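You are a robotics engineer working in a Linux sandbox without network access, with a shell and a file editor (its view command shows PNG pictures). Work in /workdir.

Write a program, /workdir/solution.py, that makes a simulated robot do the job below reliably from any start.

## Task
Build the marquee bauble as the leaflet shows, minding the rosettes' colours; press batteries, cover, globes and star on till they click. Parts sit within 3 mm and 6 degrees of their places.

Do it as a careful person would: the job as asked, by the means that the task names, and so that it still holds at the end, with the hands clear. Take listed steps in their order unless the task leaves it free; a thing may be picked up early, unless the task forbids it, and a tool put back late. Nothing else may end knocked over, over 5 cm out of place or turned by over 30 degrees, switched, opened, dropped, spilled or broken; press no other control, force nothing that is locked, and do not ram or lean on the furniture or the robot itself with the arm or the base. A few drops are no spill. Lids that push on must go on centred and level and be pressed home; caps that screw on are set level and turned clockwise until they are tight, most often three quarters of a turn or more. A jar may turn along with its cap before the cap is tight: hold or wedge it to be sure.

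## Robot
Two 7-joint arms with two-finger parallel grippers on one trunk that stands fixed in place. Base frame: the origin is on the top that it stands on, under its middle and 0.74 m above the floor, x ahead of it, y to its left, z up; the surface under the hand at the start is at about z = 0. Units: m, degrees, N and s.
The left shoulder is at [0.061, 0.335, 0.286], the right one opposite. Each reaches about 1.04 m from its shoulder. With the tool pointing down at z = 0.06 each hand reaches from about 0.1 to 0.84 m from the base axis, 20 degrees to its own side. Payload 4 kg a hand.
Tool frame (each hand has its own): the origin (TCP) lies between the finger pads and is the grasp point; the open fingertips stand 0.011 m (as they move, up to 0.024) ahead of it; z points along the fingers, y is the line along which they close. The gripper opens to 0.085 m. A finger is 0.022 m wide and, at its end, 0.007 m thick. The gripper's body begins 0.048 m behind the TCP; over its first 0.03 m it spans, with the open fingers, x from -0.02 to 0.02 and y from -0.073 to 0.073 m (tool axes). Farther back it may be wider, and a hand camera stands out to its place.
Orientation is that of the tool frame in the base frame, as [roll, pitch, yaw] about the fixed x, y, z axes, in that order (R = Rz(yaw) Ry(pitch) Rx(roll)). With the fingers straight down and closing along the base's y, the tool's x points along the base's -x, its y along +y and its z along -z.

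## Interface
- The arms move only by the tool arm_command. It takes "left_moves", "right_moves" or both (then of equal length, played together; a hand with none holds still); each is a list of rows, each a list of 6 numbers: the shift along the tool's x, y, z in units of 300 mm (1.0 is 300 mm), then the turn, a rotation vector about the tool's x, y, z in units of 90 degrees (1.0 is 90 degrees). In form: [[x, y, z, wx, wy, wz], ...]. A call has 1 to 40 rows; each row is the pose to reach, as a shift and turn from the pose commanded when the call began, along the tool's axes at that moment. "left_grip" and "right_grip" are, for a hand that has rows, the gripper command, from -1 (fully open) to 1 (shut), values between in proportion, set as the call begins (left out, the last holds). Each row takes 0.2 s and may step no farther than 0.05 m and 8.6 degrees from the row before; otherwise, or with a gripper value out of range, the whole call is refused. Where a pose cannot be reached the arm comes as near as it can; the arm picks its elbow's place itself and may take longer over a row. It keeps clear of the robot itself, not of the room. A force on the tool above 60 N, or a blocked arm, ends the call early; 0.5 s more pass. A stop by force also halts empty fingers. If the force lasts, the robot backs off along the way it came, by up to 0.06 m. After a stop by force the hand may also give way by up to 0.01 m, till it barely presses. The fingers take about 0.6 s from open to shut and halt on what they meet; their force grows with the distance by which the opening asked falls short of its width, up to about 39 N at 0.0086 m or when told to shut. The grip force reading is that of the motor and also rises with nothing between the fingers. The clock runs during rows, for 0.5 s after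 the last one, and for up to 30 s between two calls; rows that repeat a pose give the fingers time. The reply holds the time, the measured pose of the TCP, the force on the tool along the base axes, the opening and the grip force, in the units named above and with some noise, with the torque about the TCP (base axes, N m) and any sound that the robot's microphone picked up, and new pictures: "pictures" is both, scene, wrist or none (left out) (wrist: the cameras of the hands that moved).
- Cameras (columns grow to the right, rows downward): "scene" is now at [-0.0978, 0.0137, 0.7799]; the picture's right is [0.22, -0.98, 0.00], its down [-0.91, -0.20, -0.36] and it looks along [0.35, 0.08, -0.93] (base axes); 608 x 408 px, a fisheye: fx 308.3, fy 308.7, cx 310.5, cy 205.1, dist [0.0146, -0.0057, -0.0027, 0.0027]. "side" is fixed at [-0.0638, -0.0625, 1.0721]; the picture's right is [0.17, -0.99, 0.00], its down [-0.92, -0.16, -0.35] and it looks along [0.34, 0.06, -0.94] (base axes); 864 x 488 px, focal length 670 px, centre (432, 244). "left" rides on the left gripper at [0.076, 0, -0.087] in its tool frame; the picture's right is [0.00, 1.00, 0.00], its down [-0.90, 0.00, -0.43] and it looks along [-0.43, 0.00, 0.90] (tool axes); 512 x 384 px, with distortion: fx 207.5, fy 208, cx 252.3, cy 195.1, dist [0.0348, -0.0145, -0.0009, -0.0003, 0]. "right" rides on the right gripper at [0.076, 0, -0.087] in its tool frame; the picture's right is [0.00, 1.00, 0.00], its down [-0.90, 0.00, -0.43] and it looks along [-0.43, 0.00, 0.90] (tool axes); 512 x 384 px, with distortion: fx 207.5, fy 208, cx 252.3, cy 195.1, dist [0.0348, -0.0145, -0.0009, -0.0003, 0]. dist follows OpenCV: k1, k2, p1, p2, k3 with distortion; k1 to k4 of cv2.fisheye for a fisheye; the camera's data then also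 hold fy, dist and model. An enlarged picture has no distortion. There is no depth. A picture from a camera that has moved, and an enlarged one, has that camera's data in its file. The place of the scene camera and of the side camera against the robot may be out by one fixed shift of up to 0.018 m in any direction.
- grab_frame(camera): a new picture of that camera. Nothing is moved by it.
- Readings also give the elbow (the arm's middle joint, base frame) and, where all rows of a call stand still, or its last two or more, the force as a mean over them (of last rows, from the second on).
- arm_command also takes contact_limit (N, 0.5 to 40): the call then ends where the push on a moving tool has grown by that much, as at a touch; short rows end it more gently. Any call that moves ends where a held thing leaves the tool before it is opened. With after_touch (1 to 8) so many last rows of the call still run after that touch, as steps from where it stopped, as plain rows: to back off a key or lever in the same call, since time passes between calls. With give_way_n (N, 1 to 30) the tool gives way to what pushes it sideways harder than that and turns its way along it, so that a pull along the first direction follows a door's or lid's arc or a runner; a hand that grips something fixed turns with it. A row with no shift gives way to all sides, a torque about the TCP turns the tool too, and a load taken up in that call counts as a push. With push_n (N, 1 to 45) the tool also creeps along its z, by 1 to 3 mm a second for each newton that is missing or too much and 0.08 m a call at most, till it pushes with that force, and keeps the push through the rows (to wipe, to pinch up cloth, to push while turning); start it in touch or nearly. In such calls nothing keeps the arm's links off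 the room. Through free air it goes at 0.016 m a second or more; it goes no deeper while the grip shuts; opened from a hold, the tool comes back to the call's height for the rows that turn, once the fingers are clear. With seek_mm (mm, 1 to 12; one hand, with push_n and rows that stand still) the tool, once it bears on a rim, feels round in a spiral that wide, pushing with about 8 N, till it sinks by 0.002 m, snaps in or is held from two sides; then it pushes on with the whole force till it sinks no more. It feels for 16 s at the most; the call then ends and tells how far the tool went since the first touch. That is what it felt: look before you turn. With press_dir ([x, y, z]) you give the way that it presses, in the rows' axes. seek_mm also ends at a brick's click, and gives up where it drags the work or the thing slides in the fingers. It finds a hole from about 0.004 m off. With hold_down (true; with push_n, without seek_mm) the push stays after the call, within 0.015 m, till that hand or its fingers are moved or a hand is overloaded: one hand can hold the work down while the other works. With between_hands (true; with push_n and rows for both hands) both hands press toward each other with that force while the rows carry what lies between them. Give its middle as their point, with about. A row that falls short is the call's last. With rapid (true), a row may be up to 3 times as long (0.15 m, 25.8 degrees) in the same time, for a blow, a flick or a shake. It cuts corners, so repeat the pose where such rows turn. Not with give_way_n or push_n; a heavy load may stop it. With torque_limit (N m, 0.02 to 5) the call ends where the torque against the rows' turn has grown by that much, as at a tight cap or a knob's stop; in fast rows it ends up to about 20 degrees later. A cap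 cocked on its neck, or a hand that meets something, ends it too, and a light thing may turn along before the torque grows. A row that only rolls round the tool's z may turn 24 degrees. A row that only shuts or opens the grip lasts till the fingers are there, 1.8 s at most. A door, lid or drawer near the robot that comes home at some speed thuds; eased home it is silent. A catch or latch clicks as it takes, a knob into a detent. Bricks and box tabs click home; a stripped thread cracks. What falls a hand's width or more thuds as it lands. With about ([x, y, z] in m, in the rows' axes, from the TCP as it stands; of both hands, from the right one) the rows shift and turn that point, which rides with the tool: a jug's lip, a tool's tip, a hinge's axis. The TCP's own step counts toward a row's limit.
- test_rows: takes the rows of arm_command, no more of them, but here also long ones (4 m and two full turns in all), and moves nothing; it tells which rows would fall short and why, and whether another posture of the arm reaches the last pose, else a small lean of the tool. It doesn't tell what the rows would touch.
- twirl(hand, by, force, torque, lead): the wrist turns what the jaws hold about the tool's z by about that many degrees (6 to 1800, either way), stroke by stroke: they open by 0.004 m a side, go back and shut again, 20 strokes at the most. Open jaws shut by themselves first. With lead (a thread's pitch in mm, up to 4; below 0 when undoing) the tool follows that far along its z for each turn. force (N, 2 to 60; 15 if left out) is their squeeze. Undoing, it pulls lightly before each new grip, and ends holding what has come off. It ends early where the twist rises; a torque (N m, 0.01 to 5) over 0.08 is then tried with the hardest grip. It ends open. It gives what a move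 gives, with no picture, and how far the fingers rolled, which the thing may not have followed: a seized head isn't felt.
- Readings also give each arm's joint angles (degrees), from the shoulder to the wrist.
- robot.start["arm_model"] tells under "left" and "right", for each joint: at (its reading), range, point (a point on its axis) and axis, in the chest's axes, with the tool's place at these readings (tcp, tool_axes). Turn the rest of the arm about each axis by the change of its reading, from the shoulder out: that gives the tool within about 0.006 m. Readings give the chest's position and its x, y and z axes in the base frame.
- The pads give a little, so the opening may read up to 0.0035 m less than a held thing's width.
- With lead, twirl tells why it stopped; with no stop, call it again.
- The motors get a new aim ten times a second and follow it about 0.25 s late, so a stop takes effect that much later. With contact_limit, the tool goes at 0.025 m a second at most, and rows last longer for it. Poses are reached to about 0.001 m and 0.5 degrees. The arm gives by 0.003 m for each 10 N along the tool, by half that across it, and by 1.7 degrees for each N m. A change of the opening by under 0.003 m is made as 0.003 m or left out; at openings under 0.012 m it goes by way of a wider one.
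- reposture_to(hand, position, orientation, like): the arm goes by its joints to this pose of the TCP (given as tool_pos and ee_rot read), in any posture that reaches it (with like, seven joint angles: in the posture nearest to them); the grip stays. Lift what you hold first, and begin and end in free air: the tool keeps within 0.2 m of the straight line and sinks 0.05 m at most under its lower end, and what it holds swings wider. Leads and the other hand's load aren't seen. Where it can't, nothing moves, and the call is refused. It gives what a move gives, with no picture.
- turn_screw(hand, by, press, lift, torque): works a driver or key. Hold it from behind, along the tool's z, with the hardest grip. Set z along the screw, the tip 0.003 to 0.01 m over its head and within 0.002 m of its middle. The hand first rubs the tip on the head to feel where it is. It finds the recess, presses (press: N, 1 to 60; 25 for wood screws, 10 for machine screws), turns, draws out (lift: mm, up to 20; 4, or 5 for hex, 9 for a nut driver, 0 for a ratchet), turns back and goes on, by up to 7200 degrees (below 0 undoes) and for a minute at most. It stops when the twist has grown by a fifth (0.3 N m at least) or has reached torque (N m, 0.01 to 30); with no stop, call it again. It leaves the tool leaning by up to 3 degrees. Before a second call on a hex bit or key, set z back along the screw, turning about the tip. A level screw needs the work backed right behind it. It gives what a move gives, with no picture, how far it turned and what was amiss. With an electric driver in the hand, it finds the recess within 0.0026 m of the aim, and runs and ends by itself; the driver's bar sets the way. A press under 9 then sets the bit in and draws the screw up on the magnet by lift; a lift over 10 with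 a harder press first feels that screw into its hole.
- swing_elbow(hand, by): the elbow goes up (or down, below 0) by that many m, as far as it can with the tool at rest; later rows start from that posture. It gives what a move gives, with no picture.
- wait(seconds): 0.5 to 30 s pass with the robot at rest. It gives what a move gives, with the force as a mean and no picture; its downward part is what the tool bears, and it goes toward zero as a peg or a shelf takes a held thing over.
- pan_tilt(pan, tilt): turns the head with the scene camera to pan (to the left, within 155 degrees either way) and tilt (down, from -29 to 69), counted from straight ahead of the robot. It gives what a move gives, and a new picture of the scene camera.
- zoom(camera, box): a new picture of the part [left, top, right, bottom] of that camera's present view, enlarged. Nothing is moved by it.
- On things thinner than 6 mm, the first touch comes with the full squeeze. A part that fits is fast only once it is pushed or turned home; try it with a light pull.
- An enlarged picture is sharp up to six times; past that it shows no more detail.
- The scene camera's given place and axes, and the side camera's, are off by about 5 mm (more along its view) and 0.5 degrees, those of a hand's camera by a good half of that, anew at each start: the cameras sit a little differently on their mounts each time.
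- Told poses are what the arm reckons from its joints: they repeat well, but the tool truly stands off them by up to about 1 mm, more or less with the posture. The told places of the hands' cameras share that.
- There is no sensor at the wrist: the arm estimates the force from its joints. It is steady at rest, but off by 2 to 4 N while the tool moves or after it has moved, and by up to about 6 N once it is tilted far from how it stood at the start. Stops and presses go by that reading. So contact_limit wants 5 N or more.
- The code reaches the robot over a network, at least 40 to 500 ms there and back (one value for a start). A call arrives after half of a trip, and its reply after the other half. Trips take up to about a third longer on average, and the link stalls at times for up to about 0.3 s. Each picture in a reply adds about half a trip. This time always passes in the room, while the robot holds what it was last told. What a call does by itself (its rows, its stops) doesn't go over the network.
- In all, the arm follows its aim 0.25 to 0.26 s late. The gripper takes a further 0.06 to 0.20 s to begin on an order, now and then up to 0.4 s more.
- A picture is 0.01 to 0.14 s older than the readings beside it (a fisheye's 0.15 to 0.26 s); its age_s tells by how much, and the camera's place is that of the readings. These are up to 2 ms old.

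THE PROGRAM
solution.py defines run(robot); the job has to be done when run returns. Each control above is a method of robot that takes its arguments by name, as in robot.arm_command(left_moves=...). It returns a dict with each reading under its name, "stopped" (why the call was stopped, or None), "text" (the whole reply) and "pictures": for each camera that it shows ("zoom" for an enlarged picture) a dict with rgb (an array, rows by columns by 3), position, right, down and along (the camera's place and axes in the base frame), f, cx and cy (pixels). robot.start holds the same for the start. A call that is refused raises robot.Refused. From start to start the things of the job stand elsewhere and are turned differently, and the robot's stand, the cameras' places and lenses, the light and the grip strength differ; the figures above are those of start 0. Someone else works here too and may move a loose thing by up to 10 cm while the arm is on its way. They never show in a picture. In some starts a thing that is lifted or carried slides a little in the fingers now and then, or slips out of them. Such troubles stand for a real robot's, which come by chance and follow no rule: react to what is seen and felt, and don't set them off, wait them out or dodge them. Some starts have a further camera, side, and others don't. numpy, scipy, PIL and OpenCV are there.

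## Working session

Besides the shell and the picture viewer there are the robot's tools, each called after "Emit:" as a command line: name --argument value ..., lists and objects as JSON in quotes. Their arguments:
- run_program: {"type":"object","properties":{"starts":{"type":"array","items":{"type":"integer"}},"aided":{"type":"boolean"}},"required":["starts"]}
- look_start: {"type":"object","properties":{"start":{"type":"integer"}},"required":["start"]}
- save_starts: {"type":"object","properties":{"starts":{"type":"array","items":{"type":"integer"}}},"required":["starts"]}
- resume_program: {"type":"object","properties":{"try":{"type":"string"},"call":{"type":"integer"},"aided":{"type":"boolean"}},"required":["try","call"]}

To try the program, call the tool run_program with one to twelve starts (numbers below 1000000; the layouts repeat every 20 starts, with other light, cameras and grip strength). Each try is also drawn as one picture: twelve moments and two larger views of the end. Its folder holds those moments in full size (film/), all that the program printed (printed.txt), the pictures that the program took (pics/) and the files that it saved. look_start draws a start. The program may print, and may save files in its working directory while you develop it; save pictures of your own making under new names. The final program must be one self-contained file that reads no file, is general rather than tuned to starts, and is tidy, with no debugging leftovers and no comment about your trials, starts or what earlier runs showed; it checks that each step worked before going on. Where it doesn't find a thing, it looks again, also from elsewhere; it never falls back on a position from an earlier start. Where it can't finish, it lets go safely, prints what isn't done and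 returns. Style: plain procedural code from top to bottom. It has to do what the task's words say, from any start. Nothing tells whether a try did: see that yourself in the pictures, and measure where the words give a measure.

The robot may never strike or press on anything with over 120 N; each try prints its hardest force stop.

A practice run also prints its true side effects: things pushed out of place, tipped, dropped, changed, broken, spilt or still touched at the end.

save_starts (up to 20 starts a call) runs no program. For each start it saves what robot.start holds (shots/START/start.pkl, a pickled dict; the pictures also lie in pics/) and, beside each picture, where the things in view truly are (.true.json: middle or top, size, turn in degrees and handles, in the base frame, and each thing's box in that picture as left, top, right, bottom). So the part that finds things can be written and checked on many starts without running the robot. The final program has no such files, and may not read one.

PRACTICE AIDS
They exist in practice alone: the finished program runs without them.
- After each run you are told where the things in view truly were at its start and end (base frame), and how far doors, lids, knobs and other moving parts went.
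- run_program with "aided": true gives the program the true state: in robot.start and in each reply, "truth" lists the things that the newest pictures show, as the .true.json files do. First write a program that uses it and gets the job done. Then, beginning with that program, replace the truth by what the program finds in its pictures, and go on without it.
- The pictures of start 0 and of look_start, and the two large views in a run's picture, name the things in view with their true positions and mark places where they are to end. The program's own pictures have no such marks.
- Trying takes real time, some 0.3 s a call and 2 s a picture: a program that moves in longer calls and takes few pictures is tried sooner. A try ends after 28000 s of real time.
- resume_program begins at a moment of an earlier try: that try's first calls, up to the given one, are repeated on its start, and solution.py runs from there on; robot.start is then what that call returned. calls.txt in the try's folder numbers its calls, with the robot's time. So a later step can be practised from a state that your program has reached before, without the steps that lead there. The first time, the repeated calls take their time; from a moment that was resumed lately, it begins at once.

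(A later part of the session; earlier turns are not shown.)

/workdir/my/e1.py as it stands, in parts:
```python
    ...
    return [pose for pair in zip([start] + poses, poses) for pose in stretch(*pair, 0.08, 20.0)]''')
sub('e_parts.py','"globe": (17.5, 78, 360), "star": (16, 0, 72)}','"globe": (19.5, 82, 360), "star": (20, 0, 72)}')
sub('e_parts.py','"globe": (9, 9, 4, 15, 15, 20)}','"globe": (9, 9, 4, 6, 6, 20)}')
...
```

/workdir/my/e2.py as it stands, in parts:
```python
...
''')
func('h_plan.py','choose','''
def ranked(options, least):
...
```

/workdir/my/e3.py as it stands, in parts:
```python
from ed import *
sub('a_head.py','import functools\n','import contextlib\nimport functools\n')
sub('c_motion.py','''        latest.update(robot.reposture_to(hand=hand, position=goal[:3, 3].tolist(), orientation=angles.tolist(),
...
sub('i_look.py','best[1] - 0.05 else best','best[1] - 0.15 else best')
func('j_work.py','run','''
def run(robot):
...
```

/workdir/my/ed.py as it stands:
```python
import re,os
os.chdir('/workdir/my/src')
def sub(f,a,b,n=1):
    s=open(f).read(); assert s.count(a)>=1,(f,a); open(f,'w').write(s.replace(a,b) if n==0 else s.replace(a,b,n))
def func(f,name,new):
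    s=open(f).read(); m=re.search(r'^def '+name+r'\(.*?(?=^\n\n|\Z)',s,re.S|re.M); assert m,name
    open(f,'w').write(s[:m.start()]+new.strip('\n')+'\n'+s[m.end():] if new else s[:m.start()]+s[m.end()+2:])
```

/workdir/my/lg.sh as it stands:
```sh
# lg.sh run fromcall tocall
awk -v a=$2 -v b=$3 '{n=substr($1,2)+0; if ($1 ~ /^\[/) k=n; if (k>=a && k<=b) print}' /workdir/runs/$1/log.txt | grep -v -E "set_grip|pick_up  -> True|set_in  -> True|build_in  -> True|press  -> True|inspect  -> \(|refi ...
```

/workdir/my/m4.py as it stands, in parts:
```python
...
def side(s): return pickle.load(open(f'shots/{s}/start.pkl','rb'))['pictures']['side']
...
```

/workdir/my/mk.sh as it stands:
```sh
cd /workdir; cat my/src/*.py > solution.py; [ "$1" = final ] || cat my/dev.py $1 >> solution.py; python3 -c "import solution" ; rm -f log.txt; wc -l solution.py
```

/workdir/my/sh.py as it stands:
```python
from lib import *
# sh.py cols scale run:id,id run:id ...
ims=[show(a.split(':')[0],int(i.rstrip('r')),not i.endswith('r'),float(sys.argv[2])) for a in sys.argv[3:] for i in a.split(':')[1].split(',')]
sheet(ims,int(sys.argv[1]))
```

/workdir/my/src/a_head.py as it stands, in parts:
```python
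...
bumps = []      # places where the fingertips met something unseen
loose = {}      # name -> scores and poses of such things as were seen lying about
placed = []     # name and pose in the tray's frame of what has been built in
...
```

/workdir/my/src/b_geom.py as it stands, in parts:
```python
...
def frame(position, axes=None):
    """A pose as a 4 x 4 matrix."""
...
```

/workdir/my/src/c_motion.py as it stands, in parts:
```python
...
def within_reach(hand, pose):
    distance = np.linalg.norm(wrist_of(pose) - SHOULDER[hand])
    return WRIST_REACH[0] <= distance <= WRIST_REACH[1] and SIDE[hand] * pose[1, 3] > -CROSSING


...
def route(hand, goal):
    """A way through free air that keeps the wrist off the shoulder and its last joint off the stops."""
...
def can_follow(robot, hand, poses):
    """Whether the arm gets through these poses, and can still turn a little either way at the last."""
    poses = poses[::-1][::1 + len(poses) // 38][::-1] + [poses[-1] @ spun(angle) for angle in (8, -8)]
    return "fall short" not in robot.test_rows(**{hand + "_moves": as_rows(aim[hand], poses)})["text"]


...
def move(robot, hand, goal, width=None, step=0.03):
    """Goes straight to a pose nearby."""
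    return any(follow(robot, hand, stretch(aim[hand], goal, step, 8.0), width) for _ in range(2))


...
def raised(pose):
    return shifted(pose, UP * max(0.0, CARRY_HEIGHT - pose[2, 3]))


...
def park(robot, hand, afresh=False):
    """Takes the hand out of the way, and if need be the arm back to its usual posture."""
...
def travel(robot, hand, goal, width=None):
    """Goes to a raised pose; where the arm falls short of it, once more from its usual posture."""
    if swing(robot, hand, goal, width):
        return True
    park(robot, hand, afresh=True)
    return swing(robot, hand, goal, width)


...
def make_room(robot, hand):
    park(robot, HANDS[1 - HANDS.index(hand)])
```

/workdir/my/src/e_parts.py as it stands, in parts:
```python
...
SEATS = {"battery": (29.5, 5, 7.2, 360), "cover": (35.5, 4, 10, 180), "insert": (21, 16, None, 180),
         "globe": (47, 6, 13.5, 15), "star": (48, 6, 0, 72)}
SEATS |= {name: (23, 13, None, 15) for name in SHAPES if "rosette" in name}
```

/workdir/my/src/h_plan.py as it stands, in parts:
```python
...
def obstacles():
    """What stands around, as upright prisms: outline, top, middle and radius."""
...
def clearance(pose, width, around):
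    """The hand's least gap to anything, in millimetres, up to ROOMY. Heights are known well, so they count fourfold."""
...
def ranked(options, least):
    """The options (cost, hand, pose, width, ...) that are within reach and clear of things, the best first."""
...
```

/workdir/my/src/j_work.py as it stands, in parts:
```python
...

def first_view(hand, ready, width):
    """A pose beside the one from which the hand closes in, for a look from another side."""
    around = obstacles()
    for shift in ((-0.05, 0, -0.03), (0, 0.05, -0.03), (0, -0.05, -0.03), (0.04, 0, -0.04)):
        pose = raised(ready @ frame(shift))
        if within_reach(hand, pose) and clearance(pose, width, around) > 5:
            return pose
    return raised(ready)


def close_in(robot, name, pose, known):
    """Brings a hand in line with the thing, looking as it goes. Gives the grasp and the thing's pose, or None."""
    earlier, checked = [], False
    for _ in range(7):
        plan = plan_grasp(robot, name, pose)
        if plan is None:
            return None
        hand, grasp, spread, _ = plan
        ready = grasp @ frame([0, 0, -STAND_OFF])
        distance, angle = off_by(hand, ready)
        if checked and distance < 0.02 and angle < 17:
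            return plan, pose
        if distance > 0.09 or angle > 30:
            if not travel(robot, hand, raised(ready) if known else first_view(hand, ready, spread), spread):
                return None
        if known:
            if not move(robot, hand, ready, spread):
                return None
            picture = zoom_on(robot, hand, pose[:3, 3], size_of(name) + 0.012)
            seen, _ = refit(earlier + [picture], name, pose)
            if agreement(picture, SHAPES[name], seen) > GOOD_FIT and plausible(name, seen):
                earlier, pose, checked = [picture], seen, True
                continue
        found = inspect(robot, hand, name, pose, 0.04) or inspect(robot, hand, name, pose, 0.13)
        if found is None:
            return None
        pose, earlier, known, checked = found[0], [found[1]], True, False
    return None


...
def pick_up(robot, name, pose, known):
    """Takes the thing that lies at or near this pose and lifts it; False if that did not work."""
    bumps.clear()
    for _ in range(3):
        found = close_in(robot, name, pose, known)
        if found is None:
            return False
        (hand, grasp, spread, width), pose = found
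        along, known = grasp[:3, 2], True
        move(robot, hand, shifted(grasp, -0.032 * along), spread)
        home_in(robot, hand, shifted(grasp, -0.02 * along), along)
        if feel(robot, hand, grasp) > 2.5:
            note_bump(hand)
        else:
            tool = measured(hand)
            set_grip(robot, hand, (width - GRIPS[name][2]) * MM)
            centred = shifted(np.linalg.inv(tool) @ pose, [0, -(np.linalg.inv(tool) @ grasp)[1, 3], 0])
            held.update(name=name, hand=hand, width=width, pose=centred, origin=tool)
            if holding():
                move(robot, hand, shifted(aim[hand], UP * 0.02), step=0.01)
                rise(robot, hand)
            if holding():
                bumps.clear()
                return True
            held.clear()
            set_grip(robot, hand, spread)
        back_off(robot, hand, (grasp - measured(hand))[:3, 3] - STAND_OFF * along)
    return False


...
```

Emit:
run_program --starts '[0,7,10,15,17,18]' --aided true

```text
start 0: the program ran to its end; ended at 138 s after 97 calls; force stops 0; side effects: none; picture: runs/014_start0/film.png
truly, at the start (base frame, m): plaid insert middle [0.44, 0.363, 0.019], turned -140.0 degrees; paper rosette middle [0.477, -0.19, 0.016], turned -90.0 degrees; paper rosette middle [0.402, -0.265, 0.016], turned -90.0 degrees; paper rosette middle [0.477, -0.34, 0.016], turned -90.0 degrees; paper rosette middle [0.402, -0.34, 0.016], turned -90.0 degrees; paper rosette middle [0.477, -0.265, 0.016], turned -90.0 degrees; paper rosette middle [0.402, -0.19, 0.016], turned -90.0 degrees; light globe middle [0.368, -0.142, 0.019], turned 1.0 degrees; light globe middle [0.435, -0.438, 0.013], turned -112.0 degrees; light globe middle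 [0.252, -0.144, 0.019], turned -176.0 degrees; light globe middle [0.311, -0.408, 0.019], turned 171.0 degrees; light globe middle [0.302, -0.343, 0.019], turned -144.0 degrees; light globe middle [0.316, -0.195, 0.019], turned -78.0 degrees; glitter star middle [0.136, 0.206, 0.007], turned -148.0 degrees; battery middle [0.273, 0.32, 0.013], turned -90.0 degrees; battery middle [0.273, 0.23, 0.013], turned -90.0 degrees
truly, at the end (base frame, m): plaid insert middle [0.352, -0.015, 0.029], turned 90.0 degrees; paper rosette middle [0.477, -0.19, 0.016], turned -90.0 degrees; paper rosette middle [0.402, -0.265, 0.016], turned -90.0 degrees; paper rosette middle [0.477, -0.34, 0.016], turned -90.0 degrees; paper rosette middle [0.402, -0.34, 0.016], turned -90.0 degrees; paper rosette middle [0.477, -0.265, 0.016], turned -90.0 degrees; paper rosette middle [0.402, -0.19, 0.016], turned -90.0 degrees; light globe middle [0.368, -0.147, 0.018], turned -61.0 degrees; light globe middle [0.435, -0.438, 0.013], turned -112.0 degrees; light globe middle [0.252, -0.139, 0.018], turned 123.0 degrees; light globe middle [0.308, -0.424, 0.013], turned -112.0 degrees; light globe middle [0.305, -0.347, 0.018], turned -82.0 degrees; light globe middle [0.312, -0.196, 0.018], turned -140.0 degrees; glitter star middle [0.35, -0.016, 0.038], turned 126.0 degrees; battery middle [0.273, 0.32, 0.013], turned -90.0 degrees; battery middle [0.273, 0.23, 0.013], turned -90.0 degrees
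The bauble is built.
t=138 calls=97 pics=29 cpu=16

start 7: the program ran to its end; ended at 139 s after 88 calls; force stops 0; side effects: none; picture: runs/014_start7/film.png
truly, at the start (base frame, m): plaid insert middle [0.407, 0.486, 0.018], turned -2.0 degrees; paper rosette middle [0.477, -0.09, 0.016], turned -90.0 degrees; paper rosette middle [0.402, -0.165, 0.016], turned -90.0 degrees; paper rosette middle [0.477, -0.24, 0.016], turned -90.0 degrees; paper rosette middle [0.402, -0.24, 0.016], turned -90.0 degrees; paper rosette middle [0.477, -0.165, 0.016], turned -90.0 degrees; paper rosette middle [0.402, -0.09, 0.016], turned -90.0 degrees; light globe middle [0.251, -0.066, 0.018], turned 91.0 degrees; light globe middle [0.223, 0.046, 0.014], turned 163.0 degrees; light globe middle [0.324, -0.124, 0.018], turned 18.0 degrees; light globe middle [0.268, -0.159, 0.018], turned 47.0 degrees; light globe middle [0.268, -0.272, 0.018], turned 103.0 degrees; light globe middle [0.336, -0.299, 0.018], turned -67.0 degrees; glitter star middle [0.332, 0.322, 0.013], turned 49.0 degrees; battery middle [0.273, 0.42, 0.013], turned -90.0 degrees; battery middle [0.273, 0.33, 0.013], turned -90.0 degrees
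truly, at the end (base frame, m): plaid insert middle [0.352, 0.086, 0.029], turned -90.0 degrees; paper rosette middle [0.477, -0.09, 0.016], turned -90.0 degrees; paper rosette middle [0.402, -0.165, 0.016], turned -90.0 degrees; paper rosette middle [0.477, -0.24, 0.016], turned -90.0 degrees; paper rosette middle [0.402, -0.24, 0.016], turned -90.0 degrees; paper rosette middle [0.477, -0.165, 0.016], turned -90.0 degrees; paper rosette middle [0.402, -0.09, 0.016], turned -90.0 degrees; light globe middle [0.251, -0.066, 0.018], turned 91.0 degrees; light globe middle [0.223, 0.046, 0.014], turned 163.0 degrees; light globe middle [0.324, -0.124, 0.018], turned 18.0 degrees; light globe middle [0.268, -0.159, 0.018], turned 47.0 degrees; light globe middle [0.268, -0.272, 0.018], turned 103.0 degrees; light globe middle [0.336, -0.299, 0.018], turned -67.0 degrees; glitter star middle [0.35, 0.088, 0.038], turned 54.0 degrees; battery middle [0.273, 0.42, 0.013], turned -90.0 degrees; battery middle [0.273, 0.33, 0.013], turned -90.0 degrees
The bauble is built.
t=139 calls=88 pics=28 cpu=15

start 10: the program ran to its end; ended at 119 s after 98 calls; force stops 0; side effects: none; picture: runs/014_start10/film.png
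truly, at the start (base frame, m): plaid insert middle [0.477, 0.34, 0.021], turned 66.0 degrees; paper rosette middle [0.477, -0.19, 0.016], turned -90.0 degrees; paper rosette middle [0.402, -0.265, 0.016], turned -90.0 degrees; paper rosette middle [0.477, -0.34, 0.016], turned -90.0 degrees; paper rosette middle [0.402, -0.34, 0.016], turned -90.0 degrees; paper rosette middle [0.477, -0.265, 0.016], turned -90.0 degrees; paper rosette middle [0.402, -0.19, 0.016], turned -90.0 degrees; light globe middle [0.297, -0.371, 0.019], turned -77.0 degrees; light globe middle [0.224, -0.4, 0.014], turned -172.0 degrees; light globe middle [0.216, -0.22, 0.013], turned 172.0 degrees; light globe middle [0.418, -0.43, 0.013], turned -79.0 degrees; light globe middle [0.203, -0.083, 0.012], turned -122.0 degrees; light globe middle [0.316, -0.298, 0.019], turned -145.0 degrees; glitter star middle [0.12, -0.006, 0.007], turned -35.0 degrees; battery middle [0.273, 0.32, 0.013], turned -90.0 degrees; battery middle [0.273, 0.23, 0.013], turned -90.0 degrees
truly, at the end (base frame, m): plaid insert middle [0.352, -0.015, 0.029], turned 90.0 degrees; paper rosette middle [0.477, -0.19, 0.016], turned -90.0 degrees; paper rosette middle [0.402, -0.265, 0.016], turned -90.0 degrees; paper rosette middle [0.477, -0.34, 0.016], turned -90.0 degrees; paper rosette middle [0.402, -0.34, 0.016], turned -90.0 degrees; paper rosette middle [0.477, -0.265, 0.016], turned -90.0 degrees; paper rosette middle [0.402, -0.19, 0.016], turned -90.0 degrees; light globe middle [0.292, -0.372, 0.018], turned -139.0 degrees; light globe middle [0.224, -0.4, 0.014], turned -164.0 degrees; light globe middle [0.216, -0.22, 0.013], turned 172.0 degrees; light globe middle [0.418, -0.43, 0.013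], turned -79.0 degrees; light globe middle [0.203, -0.083, 0.012], turned -122.0 degrees; light globe middle [0.319, -0.302, 0.018], turned -83.0 degrees; glitter star middle [0.353, -0.013, 0.038], turned -18.0 degrees; battery middle [0.273, 0.32, 0.013], turned -90.0 degrees; battery middle [0.273, 0.23, 0.013], turned -90.0 degrees
The bauble is built.
t=119 calls=98 pics=29 cpu=15

start 15: the program ran to its end; ended at 124 s after 88 calls; force stops 0; side effects: none; picture: runs/014_start15/film.png
truly, at the start (base frame, m): plaid insert middle [0.418, 0.447, 0.02], turned 170.0 degrees; paper rosette middle [0.477, -0.09, 0.016], turned -90.0 degrees; paper rosette middle [0.402, -0.165, 0.016], turned -90.0 degrees; paper rosette middle [0.477, -0.24, 0.016], turned -90.0 degrees; paper rosette middle [0.402, -0.24, 0.016], turned -90.0 degrees; paper rosette middle [0.477, -0.165, 0.016], turned -90.0 degrees; paper rosette middle [0.402, -0.09, 0.016], turned -90.0 degrees; light globe middle [0.218, 0.028, 0.012], turned 131.0 degrees; light globe middle [0.345, -0.075, 0.018], turned -174.0 degrees; light globe middle [0.351, -0.273, 0.018], turned -18.0 degrees; light globe middle [0.541, -0.282, 0.013], turned -40.0 degrees; light globe middle [0.278, -0.212, 0.018], turned 17.0 degrees; light globe middle [0.274, -0.284, 0.018], turned 101.0 degrees; glitter star middle [0.172, 0.368, 0.007], turned -148.0 degrees; battery middle [0.273, 0.42, 0.013], turned -90.0 degrees; battery middle [0.273, 0.33, 0.013], turned -90.0 degrees
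truly, at the end (base frame, m): plaid insert middle [0.352, 0.086, 0.029], turned 90.0 degrees; paper rosette middle [0.477, -0.09, 0.016], turned -90.0 degrees; paper rosette middle [0.402, -0.165, 0.016], turned -90.0 degrees; paper rosette middle [0.477, -0.24, 0.016], turned -90.0 degrees; paper rosette middle [0.402, -0.24, 0.016], turned -90.0 degrees; paper rosette middle [0.477, -0.165, 0.016], turned -90.0 degrees; paper rosette middle [0.402, -0.09, 0.016], turned -90.0 degrees; light globe middle [0.218, 0.028, 0.012], turned 131.0 degrees; light globe middle [0.345, -0.075, 0.018], turned -174.0 degrees; light globe middle [0.351, -0.273, 0.018], turned -18.0 degrees; light globe middle [0.541, -0.282, 0.013], turned -40.0 degrees; light globe middle [0.278, -0.212, 0.018], turned 17.0 degrees; light globe middle [0.274, -0.284, 0.018], turned 101.0 degrees; glitter star middle [0.353, 0.084, 0.038], turned -163.0 degrees; battery middle [0.273, 0.42, 0.013], turned -90.0 degrees; battery middle [0.273, 0.33, 0.013], turned -90.0 degrees
The bauble is built.
t=124 calls=88 pics=28 cpu=16

start 17: the program ran to its end; ended at 212 s after 164 calls; force stops 0; side effects: none; picture: runs/014_start17/film.png
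truly, at the start (base frame, m): plaid insert middle [0.464, 0.336, 0.021], turned 177.0 degrees; paper rosette middle [0.477, -0.19, 0.016], turned -90.0 degrees; paper rosette middle [0.402, -0.265, 0.016], turned -90.0 degrees; paper rosette middle [0.477, -0.34, 0.016], turned -90.0 degrees; paper rosette middle [0.402, -0.34, 0.016], turned -90.0 degrees; paper rosette middle [0.477, -0.265, 0.016], turned -90.0 degrees; paper rosette middle [0.402, -0.19, 0.016], turned -90.0 degrees; light globe middle [0.219, -0.259, 0.012], turned 161.0 degrees; light globe middle [0.268, -0.401, 0.018], turned -34.0 degrees; light globe middle [0.542, -0.333, 0.013], turned -31.0 degrees; light globe middle [0.333, -0.391, 0.018], turned 6.0 degrees; light globe middle [0.428, -0.399, 0.018], turned -43.0 degrees; light globe middle [0.346, -0.234, 0.019], turned -15.0 degrees; glitter star middle [0.09, 0.088, 0.007], turned 165.0 degrees; battery middle [0.273, 0.32, 0.013], turned -90.0 degrees; battery middle [0.273, 0.23, 0.013], turned -90.0 degrees
truly, at the end (base frame, m): plaid insert middle [0.352, -0.014, 0.029], turned 90.0 degrees; paper rosette middle [0.477, -0.19, 0.016], turned -90.0 degrees; paper rosette middle [0.402, -0.265, 0.016], turned -90.0 degrees; paper rosette middle [0.477, -0.34, 0.016], turned -90.0 degrees; paper rosette middle [0.402, -0.34, 0.016], turned -90.0 degrees; paper rosette middle [0.477, -0.265, 0.016], turned -90.0 degrees; paper rosette middle [0.402, -0.19, 0.016], turned -90.0 degrees; light globe middle [0.219, -0.259, 0.012], turned 161.0 degrees; light globe middle [0.268, -0.401, 0.018], turned -34.0 degrees; light globe middle [0.542, -0.333, 0.013], turned -31.0 degrees; light globe middle [0.333, -0.391, 0.018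], turned 6.0 degrees; light globe middle [0.428, -0.399, 0.018], turned -43.0 degrees; light globe middle [0.346, -0.234, 0.019], turned -15.0 degrees; glitter star middle [0.35, -0.015, 0.038], turned 128.0 degrees; battery middle [0.273, 0.32, 0.013], turned -90.0 degrees; battery middle [0.273, 0.23, 0.013], turned -90.0 degrees
The bauble is built.
t=212 calls=164 pics=43 cpu=19

start 18: the program ran to its end; ended at 293 s after 197 calls; force stops 0; side effects: none; picture: runs/014_start18/film.png
truly, at the start (base frame, m): plaid insert middle [0.474, 0.349, 0.02], turned -14.0 degrees; paper rosette middle [0.477, -0.19, 0.016], turned -90.0 degrees; paper rosette middle [0.402, -0.265, 0.016], turned -90.0 degrees; paper rosette middle [0.477, -0.34, 0.016], turned -90.0 degrees; paper rosette middle [0.402, -0.34, 0.016], turned -90.0 degrees; paper rosette middle [0.477, -0.265, 0.016], turned -90.0 degrees; paper rosette middle [0.402, -0.19, 0.016], turned -90.0 degrees; light globe middle [0.266, -0.448, 0.012], turned -90.0 degrees; light globe middle [0.526, -0.289, 0.019], turned 111.0 degrees; light globe middle [0.403, -0.432, 0.013], turned -131.0 degrees; light globe middle [0.246, -0.316, 0.019], turned 121.0 degrees; light globe middle [0.264, -0.164, 0.019], turned -25.0 degrees; light globe middle [0.329, -0.454, 0.013], turned -60.0 degrees; glitter star middle [0.124, 0.227, 0.007], turned -88.0 degrees; battery middle [0.273, 0.32, 0.013], turned -90.0 degrees; battery middle [0.273, 0.23, 0.013], turned -90.0 degrees
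truly, at the end (base frame, m): plaid insert middle [0.352, -0.015, 0.029], turned -90.0 degrees; paper rosette middle [0.477, -0.19, 0.016], turned -90.0 degrees; paper rosette middle [0.402, -0.265, 0.016], turned -90.0 degrees; paper rosette middle [0.477, -0.34, 0.016], turned -90.0 degrees; paper rosette middle [0.402, -0.34, 0.016], turned -90.0 degrees; paper rosette middle [0.477, -0.265, 0.016], turned -90.0 degrees; paper rosette middle [0.402, -0.19, 0.016], turned -90.0 degrees; light globe middle [0.266, -0.448, 0.012], turned -90.0 degrees; light globe middle [0.522, -0.291, 0.018], turned 172.0 degrees; light globe middle [0.403, -0.432, 0.013], turned -131.0 degrees; light globe middle [0.242, -0.318, 0.018], turned -178.0 degrees; light globe middle [0.261, -0.168, 0.018], turned -87.0 degrees; light globe middle [0.329, -0.454, 0.013], turned -60.0 degrees; glitter star middle [0.124, 0.227, 0.007], turned -88.0 degrees; battery middle [0.273, 0.32, 0.013], turned -90.0 degrees; battery middle [0.273, 0.23, 0.013], turned -90.0 degrees
Not done: star
t=293 calls=197 pics=55 cpu=40
```

```bash
cd /workdir; for s in 0 15 17 18; do echo == $s; n=$(grep "build_in star" runs/014_start$s/log.txt | head -1 | sed -E 's/^\[([0-9]+).*/\1/'); sh my/lg.sh 014_start$s $n $((n+110)) 150; done
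```

```text
== 0
[59] build_in star [0. 0. 48.]y0.0l[0. 0.]
[59] pick_up star [131.9 206.9 17.1]y14.1l[-0.2 -0.2] False
[60] plan_grasp -> (right,[133.6 204.1 30.6]y-147.9l[-0.2 -0.2],0.0574,43.4) 
[62] refit -> ([133.1 208.3 14.]y14.4l[0.5 0.],0.995) (pic62) 
[63] plan_grasp -> (right,[135. 205.6 27.5]y-147.6l[0.5 0.],0.0574,43.4) 
[65] refit -> ([133.6 208. 13.7]y14.5l[0.8 0.4],0.938) (pic62,pic65) 
[66] plan_grasp -> (right,[135.5 205.4 27.2]y-147.5l[0.8 0.4],0.0574,43.4) 
[70] feel -> 0.497 r err[0.4 0.5] at [135.9 205.9 27.7]y-147.3l[0.7 0.1] F[-0.7 -0.1 1.3] o57.3 q7 98 
[73] set_in [0. 0. 48.]y0.0l[0. 0.]
[78] sight_seat -> True [350.7 -14.5 -0.]y0.2l[0. -0.] q0.90 pic[78] 
[81] sight_held -> pic81 q0.69 n16 in [0.5 2. 14.4] now [350.1 -15.9 69.3]y-72.1l[-0.1 -0.2] 
[84] feel -> 3.98 r err[0.6 -0.2] at [350. -16.2 60.4]y126.6l[-0.3 -0.1] F[0.2 -0.3 1.9] o43.2 q7 54 
[88] refit -> ([351.2 -14.8 45.5]y-71.7l[0.3 -1.],0.858) (pic88) 
[88] lies_in -> True goal [350.7 -14.5 48.]y-71.8l[0. -0.] 
[88] press right [351.3 -14.6 46.]
[93] feel -> 11 r err[0.4 0.6] at [351.7 -14. 71.]y126.6l[0.2 -0.1] F[0. -1.5 1.6] o0.0 q7 55 
[94] ~ {'push_n': 12} [351.8 -13.8 69.6] F [-0.5 -1.4 10.8] heard: snap 
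== 15
[59] build_in star [0. 0. 48.]y0.0l[0. 0.]
[59] pick_up star [167.3 368.7 17.1]y14.0l[-0.1 -0.1] False
[60] plan_grasp -> (left,[175.7 371.3 28.5]y-4.0l[29.8 -2.2],0.0574,43.4) 
[62] refit -> ([170.5 369.5 13.8]y14.2l[-1.1 0.4],0.923) (pic62) 
[63] plan_grasp -> (left,[179.3 372.2 26.6]y-3.9l[28.8 -1.6],0.0574,43.4) 
[65] refit -> ([171.4 369.6 15.1]y14.8l[-1.6 1.2],0.904) (pic62,pic65) 
[66] plan_grasp -> (left,[179.4 372.6 26.6]y-3.5l[28.3 -0.6],0.0574,43.4) 
[70] feel -> -0.0308 l err[-0.1 -0.2] at [179.3 372.4 26.6]y-3.4l[28.3 -0.2] F[-2.5 2.3 1.3] o56.8 q7 48 
[73] set_in [0. 0. 48.]y0.0l[0. 0.]
[78] sight_seat -> True [351. 84.4 0.]y-0.1l[-0. -0.] q0.95 pic[78] 
[81] sight_held -> pic81 q0.91 n1 in [-1.6 2.9 13.9] now [350.7 84.3 69.7]y0.7l[-0.6 -0.6] 
[84] ~ {} [360.7 85.2 58.5] F [-0.4 2.3 0.2] heard: snap stopped in row 6 (left hand): the force on the tool changed by as much
[84] feel -> 5.34 l err[0.8 0.5] at [360.7 85.2 58.5]y-18.5l[28.7 -8.5] F[-0.4 2.3 0.2] o43.5 q7 10 
== 17
[80] build_in star [0. 0. 48.]y0.0l[0. 0.]
[80] pick_up star [88.2 90.7 17.4]y38.7l[-0.2 -0.1] False
[81] plan_grasp -> (left,[87.3 87.6 30.9]y164.7l[-0.2 -0.1],0.0574,43.4) 
[83] refit -> ([90.3 90.5 14.3]y38.7l[0.1 -0.3],0.989) (pic83) 
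[84] plan_grasp -> (left,[89.5 87.4 27.8]y164.7l[0.1 -0.3],0.0574,43.4) 
[86] refit -> ([90.2 90.3 14.6]y38.8l[0.5 -0.4],0.958) (pic83,pic86) 
[87] plan_grasp -> (left,[89.5 87.1 28.1]y164.8l[0.5 -0.4],0.0574,43.4) 
[91] feel -> -0.909 l err[0.4 -0.1] at [89.9 87. 27.2]y164.9l[0.4 -0.4] F[-0.2 0.5 -0.8] o57.7 q7 43 
[95] plan_grasp -> (left,[89.5 87.1 28.1]y164.8l[0.5 -0.4],0.0574,43.4) 
[98] refit -> ([31.2 115.8 13.3]y36.8l[0.1 -0.1],0.993) (pic98) 
[99] ~test_rows: left hand (row 9: the arm would meet the robot's body; short by 0.0 m and 6.0 degrees; no 
[100] ~test_rows: left hand (row 10: the arm would meet the robot's body; short by 0.0 m and 4.0 degrees; an
[102] ~test_rows: right hand (row 14: the arm would meet the robot's body; short by 0.019 m and 4.0 degrees;
[103] plan_grasp -> (right,[30.2 118.8 26.8]y-161.2l[0.1 -0.1],0.0574,43.4) 
[107] refit -> ([31.2 115.4 11.7]y37.6l[-6.5 -11.2],0.781) (pic98,pic107) 
[108] refit -> ([30.5 114.7 14.7]y36.7l[0.3 0.5],0.953) (pic108) 
[109] plan_grasp -> (right,[29.5 117.8 28.2]y-161.3l[0.3 0.5],0.0574,43.4) 
[111] refit -> ([30.4 114.7 14.7]y36.6l[0.5 0.9],0.95) (pic108,pic111) 
[112] plan_grasp -> (right,[29.5 117.9 28.1]y-161.4l[0.5 0.9],0.0574,43.4) 
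[116] feel -> 0.148 r err[0.4 0.2] at [29.9 118.1 28.3]y-161.8l[0.6 0.7] F[0.5 0.5 0.9] o57.1 q7 64 
[119] set_in [0. 0. 48.]y0.0l[0. 0.]
[124] sight_seat -> True [350.7 -14.6 -0.]y-0.1l[0. -0.] q0.86 pic[124] 
[127] sight_held -> pic127 q0.75 n1 in [-0.5 -3. 13.9] now [351.7 -14.6 70.1]y-0.9l[0.2 -0.1] 
[130] feel -> 10.3 r err[0.4 0.4] at [351.4 -11.3 66.2]y162.3l[-0.1 0.3] F[-0.5 1.3 0.2] o43.7 q7 80 
[135] sight_seat -> True [351.1 -13.9 0.]y-0.1l[0. -0.] q0.87 pic[135] 
[138] sight_held -> pic138 q0.74 n1 in [-1. -2.4 14.4] now [352.7 -13.5 69.8]y-0.2l[0.2 -0.3] 
[141] feel -> 10.1 r err[0.1 -0.4] at [351.7 -11.7 66.5]y162.6l[-0.8 -0.1] F[-0.5 0.2 0.6] o43.7 q7 80 
[146] sight_seat -> True [351.5 -14.4 0.]y-0.2l[0. -0.] q0.84 pic[146] 
[149] sight_held -> pic149 q0.70 n1 in [-1.1 -2.8 15.3] now [351.7 -13.2 68.9]y-0.0l[0. -0.2] 
[152] feel -> 9.03 r err[1. -0.1] at [352. -10.6 66.3]y162.6l[-0.9 0.5] F[0.6 -0.7 0.7] o43.7 q7 80 
[156] refit -> ([351.8 -14.7 45.6]y1.7l[0.2 -0.5],0.956) (pic156) 
[156] lies_in -> True goal [351.5 -14.4 48.]y-0.2l[0. -0.] 
[156] press right [352.5 -13.7 51.]
[161] ~ {} [352.2 -14. 69.2] F [-0.4 0.3 1.9] heard: snap stopped in row 6 (right hand): the force on the tool changed by as muc
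[161] feel -> 4.17 r err[-0.3 -0.3] at [352.2 -14. 69.2]y162.5l[-0. -0.1] F[-0.4 0.3 1.9] o0.0 q7 81 
== 18
[63] build_in star [0. 0. 48.]y0.0l[0. 0.]
[63] pick_up star [120.2 227.2 17.1]y1.7l[-0.2 -0.2] False
[64] ~test_rows: right hand (row 16: the arm would meet the robot's body; short by 0.008 m and 1.0 degrees;
[65] ~test_rows: right hand (row 16: the arm would meet the robot's body; short by 0.003 m and 1.0 degrees;
[66] ~test_rows: right hand (row 16: the arm would meet the other arm; short by 0.023 m and 2.0 degrees; no
[67] ~test_rows: right hand (row 16: the arm would meet the other arm; short by 0.035 m and 2.0 degrees; no
[68] ~test_rows: right hand (row 16: the arm would meet the other arm; short by 0.018 m and 0.0 degrees; no
[69] ~test_rows: right hand (row 17: the arm would meet the robot's body; short by 0.095 m and 0.0 degrees;
[70] ~test_rows: right hand (row 16: the arm would meet the robot's body; short by 0.008 m and 1.0 degrees;
[71] plan_grasp -> (right,[121.1 230.2 30.7]y-16.3l[-0.2 -0.2],0.0574,43.4) 
[75] ~reposture
[77] TRAVEL FAILED right [72.8 243.9 130.5]y-16.3l[-0.2 -0.2] at [81.5 213.3 135.9]y-11.7l[-0.3 -0.1] F[0.2 -0.3 -1.8] o57.2 q7 -98
[77] pick_up -> False 
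[77] pick_up star [513. -1.7 17.1]y57.6l[-0.1 -0.] False
[77] plan_grasp -> None 
[77] pick_up -> False 
[77] pick_up star [356.4 179.8 16.7]y45.5l[0.1 0.1] False
[79] plan_grasp -> (left,[354.9 182.7 30.2]y-152.5l[0.1 0.1],0.0574,43.4) 
[81] inspect -> None 
[82] inspect -> None 
[82] pick_up -> False 
[82] pick_up star [377.5 137.7 16.9]y9.5l[0. 0.1] False
[83] plan_grasp -> (left,[379. 134.9 30.4]y-152.5l[0. 0.1],0.0574,43.4) 
[84] inspect -> None 
[85] inspect -> None 
[85] pick_up -> False 
[85] survey 
[89] pick_up star [120.3 227.2 17.1]y1.7l[-0.2 -0.1] False
[90] ~test_rows: right hand (row 17: the arm would meet the robot's body; short by 0.083 m and 0.0 degrees;
[91] ~test_rows: right hand (row 18: the arm would meet the robot's body; short by 0.0 m and 7.0 degrees; a
[92] ~test_rows: right hand (row 16: the arm would meet the robot's body; short by 0.023 m and 2.0 degrees;
[93] ~test_rows: right hand (row 16: the arm would meet the other arm; short by 0.035 m and 2.0 degrees; no
[94] ~test_rows: right hand (row 16: the arm would meet the other arm; short by 0.018 m and 0.0 degrees; no
[95] ~test_rows: right hand (row 18: the arm would meet the robot's body; short by 0.0 m and 7.0 degrees; n
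[96] ~test_rows: right hand (row 17: the arm would meet the robot's body; short by 0.059 m and 0.0 degrees;
[97] plan_grasp -> (right,[121.1 230.2 30.6]y-16.3l[-0.2 -0.1],0.0574,43.4) 
[102] ~reposture
[104] TRAVEL FAILED right [72.9 244. 130.5]y-16.3l[-0.2 -0.1] at [85. 213.6 140.8]y-12.0l[-0.3 -0.4] F[1.2 -0.9 -1.3] o57.2 q7 -98
[104] pick_up -> False 
[104] pick_up star [376. 137.2 16.7]y3.0l[0.2 -0.1] False
[106] plan_grasp -> (left,[377.2 134.2 30.2]y-159.0l[0.2 -0.1],0.0574,43.4) 
[108] inspect -> None 
[109] inspect -> None 
[109] pick_up -> False 
[109] pick_up star [356.2 179.7 16.7]y46.3l[0.1 0.1] False
[110] plan_grasp -> (left,[354.7 182.6 30.2]y-151.7l[0.1 0.1],0.0574,43.4) 
[111] inspect -> None 
[112] inspect -> None 
[112] pick_up -> False 
[112] sweep (star)
[151] pick_up star [122. 227.2 13.8]y2.0l[0.3 0.6] False
[152] ~test_rows: right hand (row 15: the arm would meet the other arm; short by 0.028 m and 5.0 degrees; no
[153] ~test_rows: right hand (row 15: the arm would meet the robot's body; short by 0.007 m and 2.0 degrees;
[154] ~test_rows: right hand (row 15: the arm would meet the other arm; short by 0.038 m and 5.0 degrees; no
[155] ~test_rows: right hand (row 15: the arm would meet the other arm; short by 0.025 m and 2.0 degrees; no
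[156] ~test_rows: right hand (row 15: the arm would meet the robot's body; short by 0.005 m and 1.0 degrees;
[157] ~test_rows: right hand (row 15: the arm would meet the robot's body; short by 0.005 m and 0.0 degrees;
[158] ~test_rows: right hand (row 15: the arm would meet the robot's body; short by 0.007 m and 0.0 degrees;
[159] plan_grasp -> (right,[122.9 230.4 27.3]y-16.0l[0.3 0.6],0.0574,43.4) 
[163] ~reposture
[165] TRAVEL FAILED right [75.4 245.2 127.4]y-16.0l[0.3 0.6] at [84.6 211.5 135.7]y-11.0l[-0. 0.5] F[1.5 -1. -0.1] o57.2 q7 -97
[165] pick_up -> False 
[165] pick_up star [370.7 -7.3 14.2]y-0.9l[0.1 -0.4] False
[165] plan_grasp -> None 
[165] pick_up -> False 
[165] pick_up star [485.4 -45.3 19.9]y51.7l[0.3 -0.2] False
[165] plan_grasp -> None 
[165] pick_up -> False 
[165] pick_up star [472.8 -15. 20.2]y17.2l[-0. -0.1] False
[165] plan_grasp -> None 
[165] pick_up -> False 
[165] survey 
[169] pick_up star [120.3 227.2 17.1]y1.7l[-0.2 -0.1] False
[170] ~test_rows: right hand (row 17: the arm would meet the robot's body; short by 0.059 m and 0.0 degrees;
[171] ~test_rows: right hand (row 16: the arm would meet the other arm; short by 0.003 m and 1.0 degrees; an
[172] ~test_rows: right hand (row 16: the arm would meet the other arm; short by 0.027 m and 3.0 degrees; no
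[173] ~test_rows: right hand (row 16: the arm would meet the other arm; short by 0.038 m and 2.0 degrees; no
```

```bash
cd /workdir/my; python3 sh.py 3 0.85 014_start17:124,127,156 014_start0:78,81,88 014_start15:78,81,65
```

```text
(no output)
```

View /workdir/my/t1.png

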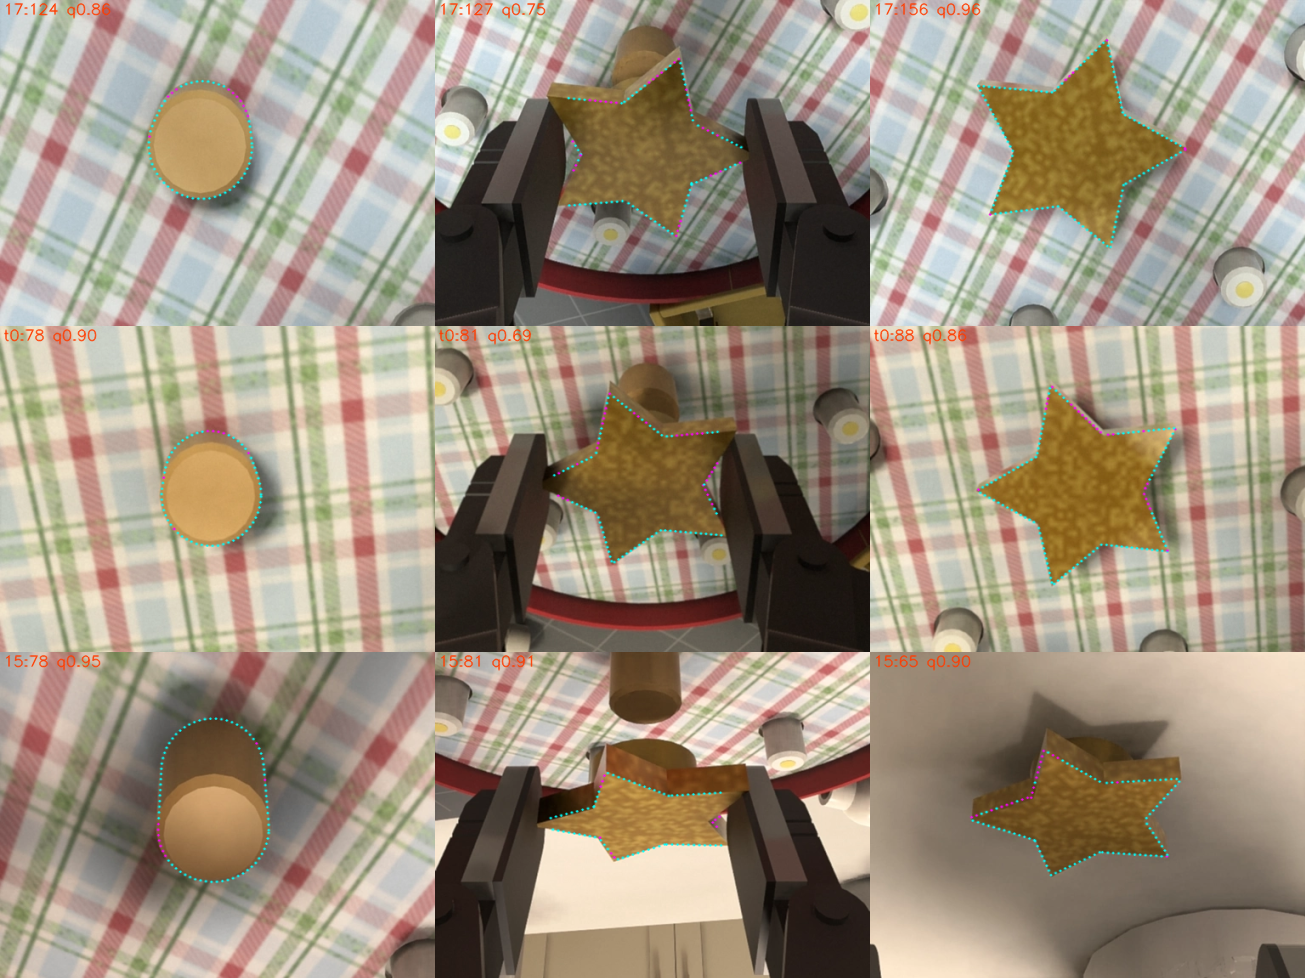

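```bash
cd /workdir/my; cat > e4.py <<'E'
from ed import *
sub('e_parts.py','"star": (48, 6, 0, 72)','"star": (46, 6, 0, 72)')
sub('a_head.py','loose = {} ','shunned = []    # hands and poses that the arm did not get to\nloose = {} ')
func('h_plan.py','choose','''
def among(hand, pose, known):
    """Whether much the same pose of this hand is in the list."""
    return any(hand == other and np.abs((pose - one) * [1, 1, 1, 6]).max() < 0.2 for other, one in known)


def choose(robot, options, least=4.0):
    """The best of the options that the arm can get to, if need be from its usual posture; or None."""
    for afresh in (False, True):
        refused = []
        for option in itertools.islice(ranked(options, least), 300):
            _, hand, pose, *_ = option
            if among(hand, pose, refused + shunned):
                continue
            make_room(robot, hand)
            if afresh and hand not in dict(refused):
                park(robot, hand, afresh)
            if can_follow(robot, hand, route(hand, raised(pose)) + [pose]):
                return option
            refused.append((hand, pose))
        if not refused:
            break
    return None
''')
func('j_work.py','first_view','''
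def first_view(robot, hand, ready, width):
    """A pose beside the one from which the hand closes in, for a look from another side."""
    around = obstacles()
    for shift in ((-0.05, 0, -0.03), (0, 0.05, -0.03), (0, -0.05, -0.03), (0.04, 0, -0.04)):
        pose = raised(ready @ frame(shift))
        if within_reach(hand, pose) and clearance(pose, width, around) > 5 and can_follow(robot, hand, route(hand, pose)):
            return pose
    return raised(ready)
''')
sub('j_work.py','''        if distance > 0.09 or angle > 30:
            if not travel(robot, hand, raised(ready) if known else first_view(hand, ready, spread), spread):
                return None
        if known:
            if not move(robot, hand, ready, spread):
                return None
''','''        there = distance < 0.09 and angle < 30
        there = there or travel(robot, hand, raised(ready) if known else first_view(robot, hand, ready, spread), spread)
        if not there or (known and not move(robot, hand, ready, spread)):
            shunned.append((hand, grasp))
            continue
        if known:
''')
sub('j_work.py','''    for _ in range(7):
        plan''','''    for _ in range(9):
        plan''')
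sub('j_work.py','''    bumps.clear()
    for _ in range(3):''','''    bumps.clear()
    shunned.clear()
    for _ in range(3):''')
E
python3 e4.py; sh mk.sh
```

```text
1482 solution.py
```

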